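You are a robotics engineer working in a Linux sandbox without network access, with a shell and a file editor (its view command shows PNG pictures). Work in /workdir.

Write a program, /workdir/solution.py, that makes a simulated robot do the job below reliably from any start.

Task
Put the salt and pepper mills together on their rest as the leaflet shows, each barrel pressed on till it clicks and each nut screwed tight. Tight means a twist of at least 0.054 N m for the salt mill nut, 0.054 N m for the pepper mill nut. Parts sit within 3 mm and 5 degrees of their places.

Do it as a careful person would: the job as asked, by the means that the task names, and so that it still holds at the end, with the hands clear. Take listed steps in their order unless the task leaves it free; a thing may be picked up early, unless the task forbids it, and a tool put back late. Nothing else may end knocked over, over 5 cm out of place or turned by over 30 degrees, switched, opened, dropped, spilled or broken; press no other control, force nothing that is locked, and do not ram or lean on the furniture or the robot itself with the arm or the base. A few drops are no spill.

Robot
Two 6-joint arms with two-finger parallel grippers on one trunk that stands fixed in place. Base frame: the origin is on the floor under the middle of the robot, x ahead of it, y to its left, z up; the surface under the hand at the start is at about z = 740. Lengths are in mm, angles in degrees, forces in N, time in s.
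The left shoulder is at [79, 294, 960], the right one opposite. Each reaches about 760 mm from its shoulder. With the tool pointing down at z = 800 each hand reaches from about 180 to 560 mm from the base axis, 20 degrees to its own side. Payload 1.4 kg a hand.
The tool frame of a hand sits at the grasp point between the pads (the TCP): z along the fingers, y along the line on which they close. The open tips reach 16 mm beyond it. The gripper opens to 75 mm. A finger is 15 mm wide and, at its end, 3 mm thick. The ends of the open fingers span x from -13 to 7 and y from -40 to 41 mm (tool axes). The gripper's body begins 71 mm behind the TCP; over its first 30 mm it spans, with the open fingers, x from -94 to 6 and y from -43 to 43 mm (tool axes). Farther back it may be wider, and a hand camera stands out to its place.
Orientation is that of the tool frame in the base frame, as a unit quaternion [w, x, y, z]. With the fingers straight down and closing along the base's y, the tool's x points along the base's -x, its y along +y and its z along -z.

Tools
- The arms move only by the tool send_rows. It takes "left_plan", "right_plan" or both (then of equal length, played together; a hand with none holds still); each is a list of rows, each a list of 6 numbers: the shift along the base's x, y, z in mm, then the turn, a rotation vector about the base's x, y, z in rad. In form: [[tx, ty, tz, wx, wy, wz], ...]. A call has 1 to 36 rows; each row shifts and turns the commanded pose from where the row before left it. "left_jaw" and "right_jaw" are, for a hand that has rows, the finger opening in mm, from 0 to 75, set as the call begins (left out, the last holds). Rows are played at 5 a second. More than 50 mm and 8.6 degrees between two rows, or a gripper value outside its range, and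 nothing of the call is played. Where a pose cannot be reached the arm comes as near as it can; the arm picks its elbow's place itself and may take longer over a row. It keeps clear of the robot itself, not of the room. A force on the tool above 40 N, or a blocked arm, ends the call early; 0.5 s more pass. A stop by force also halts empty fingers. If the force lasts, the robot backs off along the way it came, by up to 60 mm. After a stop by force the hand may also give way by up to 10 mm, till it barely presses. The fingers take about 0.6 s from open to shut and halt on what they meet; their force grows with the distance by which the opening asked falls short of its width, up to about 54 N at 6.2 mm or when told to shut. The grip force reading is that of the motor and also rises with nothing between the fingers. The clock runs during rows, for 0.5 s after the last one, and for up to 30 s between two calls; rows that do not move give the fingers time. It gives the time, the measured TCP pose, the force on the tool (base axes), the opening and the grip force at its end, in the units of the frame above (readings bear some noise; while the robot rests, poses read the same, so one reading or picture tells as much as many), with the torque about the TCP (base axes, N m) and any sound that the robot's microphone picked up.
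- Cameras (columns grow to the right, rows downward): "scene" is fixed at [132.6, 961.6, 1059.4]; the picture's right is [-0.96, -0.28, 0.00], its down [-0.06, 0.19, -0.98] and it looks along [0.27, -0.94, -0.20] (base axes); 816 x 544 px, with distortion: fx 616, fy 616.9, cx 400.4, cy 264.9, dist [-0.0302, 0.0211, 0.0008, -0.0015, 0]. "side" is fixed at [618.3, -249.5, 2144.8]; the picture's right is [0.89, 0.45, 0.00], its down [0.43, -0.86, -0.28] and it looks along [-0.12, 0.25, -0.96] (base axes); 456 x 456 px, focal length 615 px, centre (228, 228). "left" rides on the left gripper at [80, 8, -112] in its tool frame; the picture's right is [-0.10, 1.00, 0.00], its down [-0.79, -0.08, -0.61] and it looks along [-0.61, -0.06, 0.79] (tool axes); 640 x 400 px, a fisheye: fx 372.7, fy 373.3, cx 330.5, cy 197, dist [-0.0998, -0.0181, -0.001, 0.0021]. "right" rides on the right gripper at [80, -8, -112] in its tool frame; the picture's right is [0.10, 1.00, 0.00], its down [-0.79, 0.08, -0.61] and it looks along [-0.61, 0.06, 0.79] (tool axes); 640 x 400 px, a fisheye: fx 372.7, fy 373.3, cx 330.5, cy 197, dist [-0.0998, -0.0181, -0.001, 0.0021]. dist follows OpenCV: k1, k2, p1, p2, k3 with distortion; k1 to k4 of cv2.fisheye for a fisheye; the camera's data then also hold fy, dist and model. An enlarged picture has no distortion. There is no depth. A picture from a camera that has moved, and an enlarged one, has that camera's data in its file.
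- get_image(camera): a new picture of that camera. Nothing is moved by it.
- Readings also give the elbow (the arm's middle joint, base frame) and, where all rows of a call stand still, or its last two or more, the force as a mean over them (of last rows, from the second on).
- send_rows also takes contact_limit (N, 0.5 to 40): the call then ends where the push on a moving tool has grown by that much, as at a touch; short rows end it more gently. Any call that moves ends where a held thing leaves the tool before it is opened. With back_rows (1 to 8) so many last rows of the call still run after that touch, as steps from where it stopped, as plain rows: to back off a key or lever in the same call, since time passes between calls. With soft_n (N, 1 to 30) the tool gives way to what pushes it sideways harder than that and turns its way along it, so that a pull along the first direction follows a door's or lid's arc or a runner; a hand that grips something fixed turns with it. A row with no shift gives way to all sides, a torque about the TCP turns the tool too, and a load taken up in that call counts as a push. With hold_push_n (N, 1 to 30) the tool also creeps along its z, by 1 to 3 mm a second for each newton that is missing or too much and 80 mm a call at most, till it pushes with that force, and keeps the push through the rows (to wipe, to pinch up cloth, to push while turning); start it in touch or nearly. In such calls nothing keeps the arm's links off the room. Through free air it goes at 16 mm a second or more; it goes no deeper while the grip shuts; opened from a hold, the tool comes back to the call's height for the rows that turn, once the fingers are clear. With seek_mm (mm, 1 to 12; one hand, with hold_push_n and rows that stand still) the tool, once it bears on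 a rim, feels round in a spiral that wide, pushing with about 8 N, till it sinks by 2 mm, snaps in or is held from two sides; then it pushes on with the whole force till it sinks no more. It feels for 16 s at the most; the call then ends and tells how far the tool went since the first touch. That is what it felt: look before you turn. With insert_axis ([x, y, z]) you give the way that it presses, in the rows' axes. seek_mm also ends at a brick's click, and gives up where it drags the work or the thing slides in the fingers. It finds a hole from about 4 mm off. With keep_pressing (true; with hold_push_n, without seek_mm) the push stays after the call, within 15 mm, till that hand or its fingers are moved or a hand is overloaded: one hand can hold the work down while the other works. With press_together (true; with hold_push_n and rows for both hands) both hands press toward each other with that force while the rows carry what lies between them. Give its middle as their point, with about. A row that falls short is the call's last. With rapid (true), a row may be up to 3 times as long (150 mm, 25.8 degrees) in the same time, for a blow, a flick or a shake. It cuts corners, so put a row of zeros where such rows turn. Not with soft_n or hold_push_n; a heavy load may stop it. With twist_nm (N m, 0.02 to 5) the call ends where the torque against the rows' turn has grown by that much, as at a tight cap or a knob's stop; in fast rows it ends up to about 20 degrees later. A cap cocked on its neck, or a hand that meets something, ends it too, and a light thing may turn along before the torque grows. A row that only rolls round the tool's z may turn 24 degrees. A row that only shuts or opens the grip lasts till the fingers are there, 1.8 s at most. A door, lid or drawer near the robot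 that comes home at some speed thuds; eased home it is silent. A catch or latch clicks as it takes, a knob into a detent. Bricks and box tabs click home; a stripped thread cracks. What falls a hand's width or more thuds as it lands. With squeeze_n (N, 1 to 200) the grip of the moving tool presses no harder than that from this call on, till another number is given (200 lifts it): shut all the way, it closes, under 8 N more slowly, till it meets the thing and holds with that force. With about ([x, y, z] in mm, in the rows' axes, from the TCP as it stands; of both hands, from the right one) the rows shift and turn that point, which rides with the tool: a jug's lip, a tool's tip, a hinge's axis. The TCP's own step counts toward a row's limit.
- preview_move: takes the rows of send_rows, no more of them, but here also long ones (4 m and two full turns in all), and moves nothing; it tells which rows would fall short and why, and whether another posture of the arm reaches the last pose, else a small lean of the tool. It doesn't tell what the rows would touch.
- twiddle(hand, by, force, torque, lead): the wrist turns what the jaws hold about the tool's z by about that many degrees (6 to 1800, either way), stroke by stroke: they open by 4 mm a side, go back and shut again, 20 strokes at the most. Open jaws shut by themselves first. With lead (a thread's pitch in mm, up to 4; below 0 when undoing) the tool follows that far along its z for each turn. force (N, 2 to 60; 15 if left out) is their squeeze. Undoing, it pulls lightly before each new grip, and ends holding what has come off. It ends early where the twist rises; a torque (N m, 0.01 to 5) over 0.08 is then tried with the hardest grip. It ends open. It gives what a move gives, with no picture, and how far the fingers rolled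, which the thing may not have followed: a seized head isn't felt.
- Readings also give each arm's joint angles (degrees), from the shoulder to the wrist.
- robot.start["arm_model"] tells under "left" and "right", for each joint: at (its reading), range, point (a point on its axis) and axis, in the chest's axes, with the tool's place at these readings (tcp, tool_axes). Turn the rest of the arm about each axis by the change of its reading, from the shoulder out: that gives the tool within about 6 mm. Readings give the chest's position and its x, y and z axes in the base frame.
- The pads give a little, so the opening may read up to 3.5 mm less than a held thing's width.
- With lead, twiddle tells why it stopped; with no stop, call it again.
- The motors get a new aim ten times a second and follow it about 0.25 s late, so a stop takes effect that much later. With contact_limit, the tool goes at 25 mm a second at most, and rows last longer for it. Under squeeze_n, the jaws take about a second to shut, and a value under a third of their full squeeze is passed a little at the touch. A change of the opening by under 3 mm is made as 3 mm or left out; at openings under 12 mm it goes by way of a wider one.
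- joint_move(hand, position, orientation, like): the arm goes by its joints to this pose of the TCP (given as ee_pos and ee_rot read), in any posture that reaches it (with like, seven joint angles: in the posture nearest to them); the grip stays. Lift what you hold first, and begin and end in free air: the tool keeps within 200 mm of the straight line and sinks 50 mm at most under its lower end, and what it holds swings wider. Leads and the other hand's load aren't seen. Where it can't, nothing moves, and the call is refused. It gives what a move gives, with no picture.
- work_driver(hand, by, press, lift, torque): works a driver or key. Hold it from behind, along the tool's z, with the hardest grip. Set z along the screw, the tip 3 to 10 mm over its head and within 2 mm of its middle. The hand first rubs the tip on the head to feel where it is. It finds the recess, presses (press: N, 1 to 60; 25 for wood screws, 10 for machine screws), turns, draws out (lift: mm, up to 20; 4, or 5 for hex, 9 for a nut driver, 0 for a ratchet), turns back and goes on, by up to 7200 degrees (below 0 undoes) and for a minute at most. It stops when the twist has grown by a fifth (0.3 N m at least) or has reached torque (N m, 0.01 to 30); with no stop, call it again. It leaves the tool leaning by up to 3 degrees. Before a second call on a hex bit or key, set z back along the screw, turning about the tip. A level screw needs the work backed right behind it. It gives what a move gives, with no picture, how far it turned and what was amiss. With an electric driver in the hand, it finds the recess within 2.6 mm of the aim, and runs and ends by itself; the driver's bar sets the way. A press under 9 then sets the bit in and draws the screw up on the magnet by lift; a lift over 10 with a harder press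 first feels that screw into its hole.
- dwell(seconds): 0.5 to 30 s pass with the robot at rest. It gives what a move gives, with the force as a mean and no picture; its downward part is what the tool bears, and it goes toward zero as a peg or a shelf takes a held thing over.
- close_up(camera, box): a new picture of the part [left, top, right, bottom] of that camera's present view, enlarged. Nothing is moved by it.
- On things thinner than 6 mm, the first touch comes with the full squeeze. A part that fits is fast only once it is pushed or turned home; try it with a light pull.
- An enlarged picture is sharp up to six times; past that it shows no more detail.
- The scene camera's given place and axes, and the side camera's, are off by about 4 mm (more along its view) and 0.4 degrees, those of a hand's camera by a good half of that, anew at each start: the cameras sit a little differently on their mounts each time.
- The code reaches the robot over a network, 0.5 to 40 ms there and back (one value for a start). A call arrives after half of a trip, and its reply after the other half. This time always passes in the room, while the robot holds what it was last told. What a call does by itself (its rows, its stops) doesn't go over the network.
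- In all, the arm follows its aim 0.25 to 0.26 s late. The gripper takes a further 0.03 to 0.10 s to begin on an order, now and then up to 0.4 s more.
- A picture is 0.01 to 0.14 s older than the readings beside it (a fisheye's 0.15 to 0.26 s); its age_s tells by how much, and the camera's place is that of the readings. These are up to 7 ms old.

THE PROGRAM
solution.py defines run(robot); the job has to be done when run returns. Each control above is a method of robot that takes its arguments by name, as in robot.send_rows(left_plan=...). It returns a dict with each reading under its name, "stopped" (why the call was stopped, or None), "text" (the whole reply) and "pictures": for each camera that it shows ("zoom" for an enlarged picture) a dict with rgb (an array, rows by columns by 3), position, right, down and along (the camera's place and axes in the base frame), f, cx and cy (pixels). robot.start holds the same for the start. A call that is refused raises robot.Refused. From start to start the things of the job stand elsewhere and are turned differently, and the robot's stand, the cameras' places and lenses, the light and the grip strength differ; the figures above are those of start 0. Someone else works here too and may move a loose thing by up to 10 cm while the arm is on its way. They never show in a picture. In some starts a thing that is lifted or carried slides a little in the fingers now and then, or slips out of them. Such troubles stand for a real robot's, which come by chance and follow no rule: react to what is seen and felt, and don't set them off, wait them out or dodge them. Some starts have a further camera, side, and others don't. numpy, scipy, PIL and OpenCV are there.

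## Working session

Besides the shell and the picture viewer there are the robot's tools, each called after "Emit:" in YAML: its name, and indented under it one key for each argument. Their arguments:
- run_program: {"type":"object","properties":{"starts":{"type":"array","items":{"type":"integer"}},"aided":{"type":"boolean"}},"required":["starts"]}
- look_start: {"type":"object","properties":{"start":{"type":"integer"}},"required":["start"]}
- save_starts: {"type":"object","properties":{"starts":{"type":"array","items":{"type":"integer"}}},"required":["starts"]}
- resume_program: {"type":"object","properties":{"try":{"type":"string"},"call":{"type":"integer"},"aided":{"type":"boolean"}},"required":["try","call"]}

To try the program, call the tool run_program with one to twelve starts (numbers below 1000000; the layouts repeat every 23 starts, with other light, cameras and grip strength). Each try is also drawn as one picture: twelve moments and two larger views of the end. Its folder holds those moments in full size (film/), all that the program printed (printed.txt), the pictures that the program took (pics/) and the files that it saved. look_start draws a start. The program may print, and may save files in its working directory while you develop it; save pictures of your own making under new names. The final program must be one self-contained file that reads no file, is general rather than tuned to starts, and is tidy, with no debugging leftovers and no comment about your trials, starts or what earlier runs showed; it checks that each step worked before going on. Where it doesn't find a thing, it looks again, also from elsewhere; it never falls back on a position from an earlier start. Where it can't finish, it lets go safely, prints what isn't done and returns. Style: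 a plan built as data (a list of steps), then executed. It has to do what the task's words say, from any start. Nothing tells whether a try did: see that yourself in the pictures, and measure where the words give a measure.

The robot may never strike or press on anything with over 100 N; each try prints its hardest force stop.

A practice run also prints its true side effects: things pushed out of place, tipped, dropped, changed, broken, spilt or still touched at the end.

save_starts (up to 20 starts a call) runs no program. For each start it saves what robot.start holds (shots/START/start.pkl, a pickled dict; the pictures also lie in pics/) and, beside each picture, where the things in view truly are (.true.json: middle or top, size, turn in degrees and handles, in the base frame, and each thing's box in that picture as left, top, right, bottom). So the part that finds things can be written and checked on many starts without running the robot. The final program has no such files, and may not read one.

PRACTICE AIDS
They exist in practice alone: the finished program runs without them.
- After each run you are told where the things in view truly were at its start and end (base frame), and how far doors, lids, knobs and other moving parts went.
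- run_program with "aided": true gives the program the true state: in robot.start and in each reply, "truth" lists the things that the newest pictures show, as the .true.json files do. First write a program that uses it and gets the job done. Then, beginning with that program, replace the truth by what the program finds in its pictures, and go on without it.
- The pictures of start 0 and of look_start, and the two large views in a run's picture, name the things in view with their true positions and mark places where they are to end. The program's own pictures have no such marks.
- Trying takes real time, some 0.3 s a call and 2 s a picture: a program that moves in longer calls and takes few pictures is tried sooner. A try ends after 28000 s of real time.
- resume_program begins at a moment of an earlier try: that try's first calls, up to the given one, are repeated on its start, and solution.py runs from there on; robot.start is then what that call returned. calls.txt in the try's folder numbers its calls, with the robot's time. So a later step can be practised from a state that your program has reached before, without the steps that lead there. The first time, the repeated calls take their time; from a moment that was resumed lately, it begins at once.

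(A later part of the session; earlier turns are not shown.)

Emit:
run_program:
  starts: [212,219,149,117,47,123,163,208,221]

```text
start 212: the program ran to its end; ended at 713 s after 517 calls; force stops 0; side effects: none; picture: runs/034_start212/film.png
truly, at the start (base frame, mm): mill rest middle [477.0, 87.0, 750.0], turned -90.0 degrees; salt mill foot middle [459.0, -149.0, 754.0], turned -108.0 degrees; salt mill shaft middle [591.0, -101.0, 828.0], turned -87.0 degrees; salt burr ring middle [459.0, 308.0, 751.0], turned 171.0 degrees; spacer sleeve middle [336.0, 41.0, 751.0], turned -69.0 degrees; guide collar middle [448.0, -297.0, 749.0], turned -12.0 degrees; salt mill head middle [365.0, 201.0, 758.0], turned -67.0 degrees; pepper mill foot middle [554.0, 414.0, 754.0], turned -43.0 degrees; pepper mill shaft middle [588.0, -37.0, 828.0], turned -62.0 degrees; pepper burr ring middle [339.0, 92.0, 751.0], turned -84.0 degrees; spacer sleeve middle [592.0, -205.0, 751.0], turned 21.0 degrees; guide collar middle [343.0, 396.0, 749.0], turned 28.0 degrees; pepper mill head middle [615.0, 95.0, 758.0], turned -92.0 degrees; salt mill barrel middle [545.0, 307.0, 766.0], turned 101.0 degrees; salt mill nut middle [390.0, -202.0, 749.0], turned 161.0 degrees; pepper mill barrel middle [733.0, -145.0, 766.0], turned 38.0 degrees
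truly, at the end (base frame, mm): mill rest middle [477.0, 87.0, 750.0], turned -90.0 degrees; salt mill foot middle [488.0, 138.0, 767.0], turned -29.0 degrees; salt mill shaft middle [488.0, 137.0, 829.0], turned -40.0 degrees; salt burr ring middle [489.0, 138.0, 780.0], turned 150.0 degrees; spacer sleeve middle [488.0, 37.0, 792.0], turned -73.0 degrees; guide collar middle [448.0, -297.0, 749.0], turned -12.0 degrees; salt mill head middle [365.0, 201.0, 758.0], turned -67.0 degrees; pepper mill foot middle [488.0, 37.0, 767.0], turned -39.0 degrees; pepper mill shaft middle [488.0, 37.0, 829.0], turned -51.0 degrees; pepper burr ring middle [488.0, 37.0, 780.0], turned -39.0 degrees; spacer sleeve middle [488.0, 137.0, 792.0], turned 24.0 degrees; guide collar middle [343.0, 396.0, 749.0], turned 28.0 degrees; pepper mill head middle [615.0, 95.0, 758.0], turned -92.0 degrees; salt mill barrel middle [545.0, 307.0, 766.0], turned 101.0 degrees; salt mill nut middle [390.0, -202.0, 749.0], turned 161.0 degrees; pepper mill barrel middle [733.0, -145.0, 766.0], turned 38.0 degrees
DONE 11 None
real 942 517 calls; troubles 0

start 219: the program ran to its end; ended at 883 s after 645 calls; force stops 0; side effects: none; picture: runs/034_start219/film.png
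truly, at the start (base frame, mm): mill rest middle [445.0, 5.0, 750.0], turned 7.0 degrees; salt mill foot middle [336.0, -126.0, 754.0], turned -61.0 degrees; salt mill shaft middle [627.0, -73.0, 828.0], turned -83.0 degrees; salt burr ring middle [558.0, 364.0, 751.0], turned 116.0 degrees; spacer sleeve middle [332.0, 186.0, 751.0], turned 138.0 degrees; guide collar middle [412.0, -248.0, 749.0], turned -93.0 degrees; salt mill head middle [590.0, 140.0, 758.0], turned 26.0 degrees; pepper mill foot middle [454.0, 307.0, 754.0], turned 24.0 degrees; pepper mill shaft middle [619.0, -9.0, 828.0], turned -58.0 degrees; pepper burr ring middle [714.0, -152.0, 751.0], turned 123.0 degrees; spacer sleeve middle [488.0, 217.0, 751.0], turned 71.0 degrees; guide collar middle [442.0, 132.0, 749.0], turned -36.0 degrees; pepper mill head middle [302.0, 249.0, 758.0], turned 145.0 degrees; salt mill barrel middle [572.0, 252.0, 766.0], turned -27.0 degrees; salt mill nut middle [434.0, -92.0, 749.0], turned -102.0 degrees; pepper mill barrel middle [640.0, -371.0, 766.0], turned 25.0 degrees
truly, at the end (base frame, mm): mill rest middle [445.0, 5.0, 750.0], turned 7.0 degrees; salt mill foot middle [394.0, 9.0, 767.0], turned -40.0 degrees; salt mill shaft middle [394.0, 8.0, 829.0], turned -50.0 degrees; salt burr ring middle [394.0, 8.0, 780.0], turned -40.0 degrees; spacer sleeve middle [493.0, 23.0, 792.0], turned 139.0 degrees; guide collar middle [412.0, -248.0, 749.0], turned -93.0 degrees; salt mill head middle [590.0, 140.0, 758.0], turned 26.0 degrees; pepper mill foot middle [493.0, 22.0, 767.0], turned -31.0 degrees; pepper mill shaft middle [493.0, 22.0, 829.0], turned -44.0 degrees; pepper burr ring middle [494.0, 22.0, 780.0], turned 149.0 degrees;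 spacer sleeve middle [394.0, 8.0, 792.0], turned 43.0 degrees; guide collar middle [442.0, 132.0, 749.0], turned -36.0 degrees; pepper mill head middle [302.0, 249.0, 758.0], turned 145.0 degrees; salt mill barrel middle [572.0, 252.0, 766.0], turned -27.0 degrees; salt mill nut middle [434.0, -92.0, 749.0], turned -102.0 degrees; pepper mill barrel middle [640.0, -371.0, 766.0], turned 25.0 degrees
DONE 11 None
real 1083 645 calls; troubles 0

start 149: the program ran to its end; ended at 660 s after 243 calls; force stops 0; side effects: none; picture: runs/034_start149/film.png
truly, at the start (base frame, mm): mill rest middle [519.0, 86.0, 750.0], turned 90.0 degrees; salt mill foot middle [498.0, -369.0, 754.0], turned -105.0 degrees; salt mill shaft middle [598.0, -164.0, 828.0], turned -85.0 degrees; salt burr ring middle [622.0, 79.0, 751.0], turned 134.0 degrees; spacer sleeve middle [431.0, 119.0, 751.0], turned -6.0 degrees; guide collar middle [406.0, -2.0, 749.0], turned 135.0 degrees; salt mill head middle [367.0, 201.0, 758.0], turned -158.0 degrees; pepper mill foot middle [457.0, 284.0, 754.0], turned -132.0 degrees; pepper mill shaft middle [593.0, -100.0, 828.0], turned -60.0 degrees; pepper burr ring middle [510.0, -193.0, 751.0], turned -29.0 degrees; spacer sleeve middle [732.0, -212.0, 751.0], turned 170.0 degrees; guide collar middle [456.0, -83.0, 749.0], turned 102.0 degrees; pepper mill head middle [478.0, 377.0, 758.0], turned -76.0 degrees; salt mill barrel middle [568.0, 306.0, 766.0], turned 89.0 degrees; salt mill nut middle [422.0, -213.0, 749.0], turned -42.0 degrees; pepper mill barrel middle [634.0, -301.0, 766.0], turned 158.0 degrees
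truly, at the end (base frame, mm): mill rest middle [519.0, 86.0, 750.0], turned 90.0 degrees; salt mill foot middle [498.0, -369.0, 754.0], turned -105.0 degrees; salt mill shaft middle [598.0, -164.0, 828.0], turned -85.0 degrees; salt burr ring middle [622.0, 79.0, 751.0], turned 134.0 degrees; spacer sleeve middle [431.0, 119.0, 751.0], turned -6.0 degrees; guide collar middle [406.0, -2.0, 749.0], turned 135.0 degrees; salt mill head middle [367.0, 201.0, 758.0], turned -158.0 degrees; pepper mill foot middle [457.0, 284.0, 754.0], turned -132.0 degrees; pepper mill shaft middle [593.0, -100.0, 828.0], turned -60.0 degrees; pepper burr ring middle [510.0, -193.0, 751.0], turned -29.0 degrees; spacer sleeve middle [732.0, -212.0, 751.0], turned 170.0 degrees; guide collar middle [456.0, -83.0, 749.0], turned 102.0 degrees; pepper mill head middle [478.0, 377.0, 758.0], turned -76.0 degrees; salt mill barrel middle [568.0, 306.0, 766.0], turned 89.0 degrees; salt mill nut middle [422.0, -213.0, 749.0], turned -42.0 degrees; pepper mill barrel middle [634.0, -301.0, 766.0], turned 158.0 degrees
FAIL 2 a foot is not found
real 654 243 calls; troubles 0

start 117: the program ran to its end; ended at 733 s after 520 calls; force stops 0; side effects: none; picture: runs/034_start117/film.png
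truly, at the start (base frame, mm): mill rest middle [486.0, 69.0, 750.0], turned -95.0 degrees; salt mill foot middle [608.0, 194.0, 754.0], turned 148.0 degrees; salt mill shaft middle [580.0, -152.0, 828.0], turned -60.0 degrees; salt burr ring middle [406.0, 298.0, 751.0], turned -157.0 degrees; spacer sleeve middle [645.0, -40.0, 751.0], turned 158.0 degrees; guide collar middle [373.0, -240.0, 749.0], turned 9.0 degrees; salt mill head middle [355.0, -30.0, 758.0], turned -55.0 degrees; pepper mill foot middle [334.0, 210.0, 754.0], turned 97.0 degrees; pepper mill shaft middle [547.0, -97.0, 828.0], turned -35.0 degrees; pepper burr ring middle [369.0, -337.0, 751.0], turned 27.0 degrees; spacer sleeve middle [458.0, -217.0, 751.0], turned -26.0 degrees; guide collar middle [625.0, 317.0, 749.0], turned -64.0 degrees; pepper mill head middle [548.0, 350.0, 758.0], turned 5.0 degrees; salt mill barrel middle [537.0, 277.0, 766.0], turned -1.0 degrees; salt mill nut middle [484.0, -282.0, 749.0], turned 173.0 degrees; pepper mill barrel middle [655.0, -283.0, 766.0], turned -20.0 degrees
truly, at the end (base frame, mm): mill rest middle [486.0, 69.0, 750.0], turned -95.0 degrees; salt mill foot middle [500.0, 117.0, 767.0], turned 159.0 degrees; salt mill shaft middle [500.0, 117.0, 829.0], turned -38.0 degrees; salt burr ring middle [501.0, 117.0, 780.0], turned 159.0 degrees; spacer sleeve middle [501.0, 117.0, 792.0], turned 170.0 degrees; guide collar middle [373.0, -240.0, 749.0], turned 9.0 degrees; salt mill head middle [355.0, -30.0, 758.0], turned -55.0 degrees; pepper mill foot middle [492.0, 18.0, 767.0], turned 140.0 degrees; pepper mill shaft middle [492.0, 17.0, 829.0], turned -52.0 degrees; pepper burr ring middle [493.0, 17.0, 780.0], turned 141.0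 degrees; spacer sleeve middle [492.0, 17.0, 792.0], turned 21.0 degrees; guide collar middle [625.0, 317.0, 749.0], turned -64.0 degrees; pepper mill head middle [548.0, 350.0, 758.0], turned 5.0 degrees; salt mill barrel middle [537.0, 277.0, 766.0], turned -1.0 degrees; salt mill nut middle [484.0, -282.0, 749.0], turned 173.0 degrees; pepper mill barrel middle [655.0, -283.0, 766.0], turned -20.0 degrees
DONE 11 None
real 948 520 calls; troubles 0

start 47: the program ran to its end; ended at 624 s after 455 calls; force stops 0; side effects: none; picture: runs/034_start47/film.png
truly, at the start (base frame, mm): mill rest middle [537.0, 13.0, 750.0], turned -90.0 degrees; salt mill foot middle [354.0, -88.0, 754.0], turned 96.0 degrees; salt mill shaft middle [694.0, -93.0, 828.0], turned -82.0 degrees; salt burr ring middle [495.0, 266.0, 751.0], turned 22.0 degrees; spacer sleeve middle [399.0, 72.0, 751.0], turned -153.0 degrees; guide collar middle [434.0, -140.0, 749.0], turned 168.0 degrees; salt mill head middle [569.0, 255.0, 758.0], turned 171.0 degrees; pepper mill foot middle [358.0, 263.0, 754.0], turned -64.0 degrees; pepper mill shaft middle [685.0, -30.0, 828.0], turned -57.0 degrees; pepper burr ring middle [300.0, 14.0, 751.0], turned 72.0 degrees; spacer sleeve middle [451.0, 105.0, 751.0], turned -169.0 degrees; guide collar middle [422.0, 429.0, 749.0], turned 180.0 degrees; pepper mill head middle [452.0, 184.0, 758.0], turned 2.0 degrees; salt mill barrel middle [671.0, 353.0, 766.0], turned 42.0 degrees; salt mill nut middle [752.0, -172.0, 749.0], turned -174.0 degrees; pepper mill barrel middle [617.0, -223.0, 766.0], turned 110.0 degrees
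truly, at the end (base frame, mm): mill rest middle [537.0, 13.0, 750.0], turned -90.0 degrees; salt mill foot middle [547.0, 63.0, 767.0], turned 149.0 degrees; salt mill shaft middle [547.0, 63.0, 829.0], turned -51.0 degrees; salt burr ring middle [547.0, 63.0, 780.0], turned -31.0 degrees; spacer sleeve middle [547.0, 63.0, 792.0], turned -154.0 degrees; guide collar middle [434.0, -140.0, 749.0], turned 168.0 degrees; salt mill head middle [569.0, 255.0, 758.0], turned 171.0 degrees; pepper mill foot middle [547.0, -37.0, 767.0], turned -140.0 degrees; pepper mill shaft middle [547.0, -37.0, 829.0], turned -60.0 degrees; pepper burr ring middle [548.0, -37.0, 780.0], turned 40.0 degrees; spacer sleeve middle [548.0, -37.0, 792.0], turned -169.0 degrees; guide collar middle [422.0, 429.0, 749.0], turned 180.0 degrees; pepper mill head middle [452.0, 184.0, 758.0], turned 2.0 degrees; salt mill barrel middle [671.0, 353.0, 766.0], turned 42.0 degrees; salt mill nut middle [752.0, -172.0, 749.0], turned -174.0 degrees; pepper mill barrel middle [617.0, -223.0, 766.0], turned 110.0 degrees
DONE 11 None
real 833 455 calls; troubles 0

start 123: the program ran to its end; ended at 727 s after 527 calls; force stops 0; side effects: none; picture: runs/034_start123/film.png
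truly, at the start (base frame, mm): mill rest middle [473.0, 35.0, 750.0], turned -90.0 degrees; salt mill foot middle [271.0, -26.0, 754.0], turned 23.0 degrees; salt mill shaft middle [651.0, -125.0, 828.0], turned -71.0 degrees; salt burr ring middle [498.0, 337.0, 751.0], turned -6.0 degrees; spacer sleeve middle [549.0, 147.0, 751.0], turned -57.0 degrees; guide collar middle [704.0, -217.0, 749.0], turned 62.0 degrees; salt mill head middle [414.0, 293.0, 758.0], turned -124.0 degrees; pepper mill foot middle [301.0, 452.0, 754.0], turned 36.0 degrees; pepper mill shaft middle [630.0, -65.0, 828.0], turned -46.0 degrees; pepper burr ring middle [332.0, 129.0, 751.0], turned -167.0 degrees; spacer sleeve middle [579.0, 87.0, 751.0], turned -83.0 degrees; guide collar middle [420.0, 209.0, 749.0], turned 156.0 degrees; pepper mill head middle [600.0, 218.0, 758.0], turned -126.0 degrees; salt mill barrel middle [607.0, 346.0, 766.0], turned 7.0 degrees; salt mill nut middle [348.0, -179.0, 749.0], turned 84.0 degrees; pepper mill barrel middle [519.0, -179.0, 766.0], turned 127.0 degrees
truly, at the end (base frame, mm): mill rest middle [473.0, 35.0, 750.0], turned -90.0 degrees; salt mill foot middle [483.0, 85.0, 767.0], turned -20.0 degrees; salt mill shaft middle [483.0, 85.0, 829.0], turned -48.0 degrees; salt burr ring middle [484.0, 85.0, 780.0], turned -20.0 degrees; spacer sleeve middle [483.0, -15.0, 792.0], turned -73.0 degrees; guide collar middle [704.0, -217.0, 749.0], turned 62.0 degrees; salt mill head middle [414.0, 293.0, 758.0], turned -124.0 degrees; pepper mill foot middle [483.0, -15.0, 767.0], turned -131.0 degrees; pepper mill shaft middle [483.0, -15.0, 829.0], turned -52.0 degrees; pepper burr ring middle [483.0, -14.0, 780.0], turned -130.0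 degrees; spacer sleeve middle [484.0, 85.0, 792.0], turned -86.0 degrees; guide collar middle [420.0, 209.0, 749.0], turned 156.0 degrees; pepper mill head middle [600.0, 218.0, 758.0], turned -126.0 degrees; salt mill barrel middle [607.0, 346.0, 766.0], turned 7.0 degrees; salt mill nut middle [348.0, -179.0, 749.0], turned 84.0 degrees; pepper mill barrel middle [519.0, -179.0, 766.0], turned 127.0 degrees
DONE 11 None
real 921 527 calls; troubles 0

start 163: the program ran to its end; ended at 687 s after 500 calls; force stops 0; side effects: none; picture: runs/034_start163/film.png
truly, at the start (base frame, mm): mill rest middle [486.0, 69.0, 750.0], turned -95.0 degrees; salt mill foot middle [608.0, 194.0, 754.0], turned 148.0 degrees; salt mill shaft middle [580.0, -152.0, 828.0], turned -60.0 degrees; salt burr ring middle [406.0, 298.0, 751.0], turned -157.0 degrees; spacer sleeve middle [645.0, -40.0, 751.0], turned 158.0 degrees; guide collar middle [373.0, -240.0, 749.0], turned 9.0 degrees; salt mill head middle [355.0, -30.0, 758.0], turned -55.0 degrees; pepper mill foot middle [334.0, 210.0, 754.0], turned 97.0 degrees; pepper mill shaft middle [547.0, -97.0, 828.0], turned -35.0 degrees; pepper burr ring middle [369.0, -337.0, 751.0], turned 27.0 degrees; spacer sleeve middle [458.0, -217.0, 751.0], turned -26.0 degrees; guide collar middle [625.0, 317.0, 749.0], turned -64.0 degrees; pepper mill head middle [548.0, 350.0, 758.0], turned 5.0 degrees; salt mill barrel middle [537.0, 277.0, 766.0], turned -1.0 degrees; salt mill nut middle [484.0, -282.0, 749.0], turned 173.0 degrees; pepper mill barrel middle [655.0, -283.0, 766.0], turned -20.0 degrees
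truly, at the end (base frame, mm): mill rest middle [486.0, 69.0, 750.0], turned -95.0 degrees; salt mill foot middle [501.0, 117.0, 767.0], turned 160.0 degrees; salt mill shaft middle [500.0, 117.0, 829.0], turned -34.0 degrees; salt burr ring middle [501.0, 117.0, 780.0], turned 160.0 degrees; spacer sleeve middle [501.0, 117.0, 792.0], turned 167.0 degrees; guide collar middle [373.0, -240.0, 749.0], turned 9.0 degrees; salt mill head middle [355.0, -30.0, 758.0], turned -55.0 degrees; pepper mill foot middle [492.0, 18.0, 767.0], turned 140.0 degrees; pepper mill shaft middle [492.0, 18.0, 829.0], turned -52.0 degrees; pepper burr ring middle [492.0, 18.0, 780.0], turned 140.0 degrees; spacer sleeve middle [492.0, 18.0, 792.0], turned 4.0 degrees; guide collar middle [625.0, 317.0, 749.0], turned -64.0 degrees; pepper mill head middle [548.0, 350.0, 758.0], turned 5.0 degrees; salt mill barrel middle [537.0, 277.0, 766.0], turned -1.0 degrees; salt mill nut middle [484.0, -282.0, 749.0], turned 173.0 degrees; pepper mill barrel middle [655.0, -283.0, 766.0], turned -20.0 degrees
DONE 11 None
real 907 500 calls; troubles 0

start 208: the program ran to its end; ended at 620 s after 449 calls; force stops 0; side effects: none; picture: runs/034_start208/film.png
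truly, at the start (base frame, mm): mill rest middle [537.0, 13.0, 750.0], turned -90.0 degrees; salt mill foot middle [354.0, -88.0, 754.0], turned 96.0 degrees; salt mill shaft middle [694.0, -93.0, 828.0], turned -82.0 degrees; salt burr ring middle [495.0, 266.0, 751.0], turned 22.0 degrees; spacer sleeve middle [399.0, 72.0, 751.0], turned -153.0 degrees; guide collar middle [434.0, -140.0, 749.0], turned 168.0 degrees; salt mill head middle [569.0, 255.0, 758.0], turned 171.0 degrees; pepper mill foot middle [358.0, 263.0, 754.0], turned -64.0 degrees; pepper mill shaft middle [685.0, -30.0, 828.0], turned -57.0 degrees; pepper burr ring middle [300.0, 14.0, 751.0], turned 72.0 degrees; spacer sleeve middle [451.0, 105.0, 751.0], turned -169.0 degrees; guide collar middle [422.0, 429.0, 749.0], turned 180.0 degrees; pepper mill head middle [452.0, 184.0, 758.0], turned 2.0 degrees; salt mill barrel middle [671.0, 353.0, 766.0], turned 42.0 degrees; salt mill nut middle [752.0, -172.0, 749.0], turned -174.0 degrees; pepper mill barrel middle [617.0, -223.0, 766.0], turned 110.0 degrees
truly, at the end (base frame, mm): mill rest middle [537.0, 13.0, 750.0], turned -90.0 degrees; salt mill foot middle [547.0, 63.0, 767.0], turned 149.0 degrees; salt mill shaft middle [547.0, 63.0, 829.0], turned -51.0 degrees; salt burr ring middle [547.0, 63.0, 780.0], turned -31.0 degrees; spacer sleeve middle [547.0, 63.0, 792.0], turned -155.0 degrees; guide collar middle [434.0, -140.0, 749.0], turned 168.0 degrees; salt mill head middle [569.0, 255.0, 758.0], turned 171.0 degrees; pepper mill foot middle [547.0, -37.0, 767.0], turned -140.0 degrees; pepper mill shaft middle [547.0, -37.0, 829.0], turned -59.0 degrees; pepper burr ring middle [547.0, -37.0, 780.0], turned 40.0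 degrees; spacer sleeve middle [547.0, -37.0, 792.0], turned -170.0 degrees; guide collar middle [422.0, 429.0, 749.0], turned 180.0 degrees; pepper mill head middle [452.0, 184.0, 758.0], turned 2.0 degrees; salt mill barrel middle [671.0, 353.0, 766.0], turned 42.0 degrees; salt mill nut middle [752.0, -172.0, 749.0], turned -174.0 degrees; pepper mill barrel middle [617.0, -223.0, 766.0], turned 110.0 degrees
DONE 11 None
real 849 449 calls; troubles 0

start 221: the program ran to its end; ended at 700 s after 493 calls; force stops 0; side effects: none; picture: runs/034_start221/film.png
truly, at the start (base frame, mm): mill rest middle [431.0, 34.0, 750.0], turned -16.0 degrees; salt mill foot middle [380.0, -117.0, 754.0], turned 168.0 degrees; salt mill shaft middle [596.0, -125.0, 828.0], turned -109.0 degrees; salt burr ring middle [575.0, 196.0, 751.0], turned 108.0 degrees; spacer sleeve middle [577.0, 29.0, 751.0], turned 78.0 degrees; guide collar middle [505.0, -133.0, 749.0], turned -148.0 degrees; salt mill head middle [475.0, 217.0, 758.0], turned -42.0 degrees; pepper mill foot middle [348.0, 251.0, 754.0], turned -114.0 degrees; pepper mill shaft middle [617.0, -64.0, 828.0], turned -84.0 degrees; pepper burr ring middle [346.0, -289.0, 751.0], turned -174.0 degrees; spacer sleeve middle [489.0, -215.0, 751.0], turned -21.0 degrees; guide collar middle [419.0, 385.0, 749.0], turned -22.0 degrees; pepper mill head middle [627.0, 96.0, 758.0], turned -118.0 degrees; salt mill barrel middle [601.0, 308.0, 766.0], turned 104.0 degrees; salt mill nut middle [549.0, -393.0, 749.0], turned 59.0 degrees; pepper mill barrel middle [450.0, -276.0, 766.0], turned 1.0 degrees
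truly, at the end (base frame, mm): mill rest middle [431.0, 34.0, 750.0], turned -16.0 degrees; salt mill foot middle [387.0, 57.0, 767.0], turned 150.0 degrees; salt mill shaft middle [387.0, 57.0, 829.0], turned -140.0 degrees; salt burr ring middle [387.0, 57.0, 780.0], turned 150.0 degrees; spacer sleeve middle [387.0, 57.0, 792.0], turned 107.0 degrees; guide collar middle [505.0, -133.0, 749.0], turned -148.0 degrees; salt mill head middle [475.0, 217.0, 758.0], turned -42.0 degrees; pepper mill foot middle [483.0, 29.0, 767.0], turned 151.0 degrees; pepper mill shaft middle [483.0, 29.0, 829.0], turned -51.0 degrees; pepper burr ring middle [483.0, 29.0, 780.0], turned 150.0 degrees; spacer sleeve middle [483.0, 29.0, 792.0], turned 18.0 degrees; guide collar middle [419.0, 385.0, 749.0], turned -22.0 degrees; pepper mill head middle [627.0, 96.0, 758.0], turned -118.0 degrees; salt mill barrel middle [601.0, 308.0, 766.0], turned 104.0 degrees; salt mill nut middle [549.0, -393.0, 749.0], turned 59.0 degrees; pepper mill barrel middle [450.0, -276.0, 766.0], turned 1.0 degrees
Trying again to fit the pepper mill's shaft, because a pose is beyond the reach of the right arm.
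DONE 11 None
real 901 493 calls; troubles 1
```

```bash
cd /workdir; grep -n "foot\|holder\|inspect" runs/034_start149/log.txt | cut -c1-260 | head -100
```

```text
4:[11] v3 inspect rest 0.85 at [515.5  73.6] -> [('rest', 0.81, 16.9), ('rest', 0.81, 16.9), ('rest', 0.58, 10.0)]
16:[29] v12 inspect collar 0.68 at [449.7 -89.9] -> [('collar', 0.79, 10.1), ('collar', 0.8, 10.1)]
18:[30] v13 inspect ring 0.73 at [ 503.5 -201.5] -> [('ring', 0.72, 6.8), ('ring', 0.71, 6.6)]
21:[31] v14 inspect nut 0.65 at [285.   55.4] -> [('nut', 0.67, 4.9), ('nut', 0.66, 4.8)]
26:[34] v16 inspect holder 0.91 at [ 587.4 -141.2] -> [('holder', 0.89, 11.9), ('holder', 0.89, 11.9), ('holder', 0.71, 7.7)]
27:[34] v16 r see holder 0.89 s2 n172 d[ 0.  -0.  -1.2 -0.1 -0. ] 
32:[37] v19 inspect collar 0.73 at [400.8  -8.1] -> [('collar', 0.85, 11.0), ('collar', 0.84, 10.8)]
34:[38] v20 inspect barrel 0.53 at [701.5  49. ] -> [('holder', 0.45, 3.8), ('holder', 0.42, 3.1)]
35:[39] v21 inspect nut 0.60 at [ 413.5 -219.9] -> [('nut', 0.54, 3.3), ('nut', 0.53, 3.2)]
43:[41] v22 r see holder 0.96 s6 n164 d[-0.7  0.   0.7 -0.2 -0.1] 
44:[42] v23 inspect ring 0.78 at [616.5  69.1] -> [('ring', 0.83, 8.6), ('ring', 0.82, 8.5)]
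51:[44] v24 r see holder 0.96 s11 n164 d[-1.1 -0.   0.7 -0.2 -0.1] 
52:[45] v25 inspect sleeve 0.67 at [ 723.1 -223.4] -> [('sleeve', 0.9, 7.6), ('sleeve', 0.89, 7.5)]
55:[48] v27 inspect barrel 0.75 at [ 661.2 -328.2] -> [('barrel', 0.8, 11.5), ('barrel', 0.8, 11.3)]
58:[51] v29 inspect foot 0.46 at [ 485.8 -377.6] -> [('ring', 0.43, 2.2)]
72:[59] v33 inspect head 0.98 at [363.  195.8] -> [('head', 0.95, 7.5), ('head', 0.94, 7.3)]
75:[60] v34 inspect sleeve 0.72 at [425.7 113.3] -> [('sleeve', 0.88, 7.5), ('sleeve', 0.87, 7.5), ('holder', 0.45, 3.1)]
89:[69] v38 inspect barrel 0.86 at [562.1 257.1] -> [('barrel', 0.95, 12.8), ('barrel', 0.93, 12.6)]
91:[70] v39 inspect sleeve 0.43 at [757.1 318.5] -> [('holder', 0.55, 5.5), ('holder', 0.52, 5.1)]
93:[73] v41 inspect sleeve 0.46 at [763.  319.1] -> [('holder', 0.51, 4.8), ('holder', 0.47, 4.1)]
94:[74] v42 inspect nut 0.43 at [546.8 504.3] -> [('holder', 0.48, 3.5), ('holder', 0.46, 3.3)]
95:[75] v43 inspect nut 0.42 at [549.  451.9] -> [('holder', 0.53, 4.3)]
97:[78] v45 inspect foot 0.49 at [454.5 278.7] -> [('foot', 0.62, 10.8), ('foot', 0.61, 10.6), ('head', 0.4, 2.0)]
98:[78] v45 l see foot 0.61 s1 n665 d[ 0.   0.1 -0.6  0.4 -0.2] 
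100:[79] v46 inspect head 0.62 at [476.7 371.5] -> [('head', 0.71, 6.0), ('head', 0.71, 5.9)]
105:[81] v47 l see foot 0.47 s2 n560 d[ 0.8 -0.8 -1.3  0.2  0. ] 
127:[92] v52 r see foot 0.54 s5 n484 d[ 0.   3.4 -1.8 -0.  -0.3] 
146:[96] v54 r see foot 0.51 s4 n467 d[ 1.9  2.8 -2.  -0.3  0. ] 
157:[98] v55 r see holder 0.96 s3 n122 d[-0.4  0.   0.3 -0.1 -0.1] 
166:[100] v56 r see holder 0.86 s2 n157 d[ 0.5  0.1 -0.4 -0.1 -0.2] 
176:[103] v57 l see foot 0.54 s3 n620 d[ 1.  -0.2 -1.1 -0.1 -0.1] 
189:[107] v59 l see foot 0.59 s1 n496 d[ 0.8  0.2 -0.4 -0.1 -0.2] 
201:[110] v60 r see holder 0.91 s5 n162 d[ 0.5  0.1 -0.5 -0.2 -0.1] 
211:[119] v63 l see foot 0.56 s2 n594 d[ 0.9  0.  -1.1  0.1  0. ] 
241:[139] v69 l see holder 0.93 s3 n155 d[ 0.5 -0.4 -0.5  0.2 -0. ] 
248:[140] v70 inspect foot 0.47 at [492.3  33.9] -> []
249:[141] v71 inspect foot 0.49 at [ 650.8 -198.7] -> [('foot', 0.41, 2.4)]
258:[143] v72 l see holder 0.92 s8 n134 d[ 0.5 -0.5 -0.5  0.2  0. ] 
273:[147] v74 l see holder 0.94 s6 n137 d[ 0.4 -0.8 -0.7  0.   0.1] 
284:[150] v75 r see holder 0.89 s4 n158 d[ 0.5  0.5 -0.3 -0.2 -0.1] 
295:[153] v76 l see foot 0.49 s2 n641 d[ 0.7 -0.4 -0.9 -0.1 -0.1] 
310:[157] v78 l see foot 0.54 s1 n402 d[ 0.2  0.2 -0.1  0.2 -0.1] 
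321:[160] v79 r see holder 0.92 s7 n162 d[ 0.4  0.3 -0.9 -0.3 -0.1] 
330:[168] v82 inspect foot 0.43 at [ 461.5 -368.5] -> []
332:[171] v83 l see foot 0.55 s1 n573 d[ 0.7 -0.3 -0.8 -0.2  0. ] 
340:[177] v86 inspect foot 0.61 at [629. 474.] -> [('holder', 0.5, 4.0), ('holder', 0.41, 2.9)]
346:[183] v89 inspect foot 0.48 at [701.3 394.6] -> [('foot', 0.44, 3.6), ('holder', 0.4, 2.8), ('holder', 0.36, 2.1)]
347:[183] v89 l see foot 0.40 s2 n272 d[-4.2 -0.8  2.3  4.9  0.6] 
349:[185] v90 l see foot 0.16 s2 n242 d[ 0.9 -0.5  1.2 -0.3 -0.3] 
350:[187] v91 l see foot 0.12 s1 n329 d[-0.8 -0.2  0.7  0.3  0. ] 
351:[189] v92 l see foot 0.31 s5 n256 d[ 0.6  1.4  2.  -0.1 -0.3] 
356:[191] v93 l see holder 0.94 s1 n115 d[ 0.3 -0.2  0.  -0.   0. ] 
364:[193] v94 l see holder 0.94 s5 n108 d[ 0.7 -0.3 -0.8  0.1  0. ] 
375:[195] v95 l see holder 0.96 s1 n107 d[ 0.2 -0.2 -0.2 -0.   0. ] 
383:[197] v96 l see holder 0.94 s3 n153 d[ 0.4 -0.3 -0.3  0.2 -0.1] 
392:[199] v97 l see holder 0.95 s4 n162 d[ 0.4 -0.2 -0.6  0.1  0. ] 
400:[202] v98 r see holder 0.95 s4 n122 d[-0.3 -0.3  0.4 -0.  -0.1] 
410:[205] v99 l see foot 0.57 s1 n580 d[ 0.5  0.3 -0.6  0.  -0. ] 
419:[209] v101 l see foot 0.60 s1 n504 d[ 0.5  0.2 -0.2  0.1 -0.2] 
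428:[212] v102 r see holder 0.95 s11 n162 d[-0.7 -0.6  1.  -0.   0.2] 
444:[241] END a foot is not found
```

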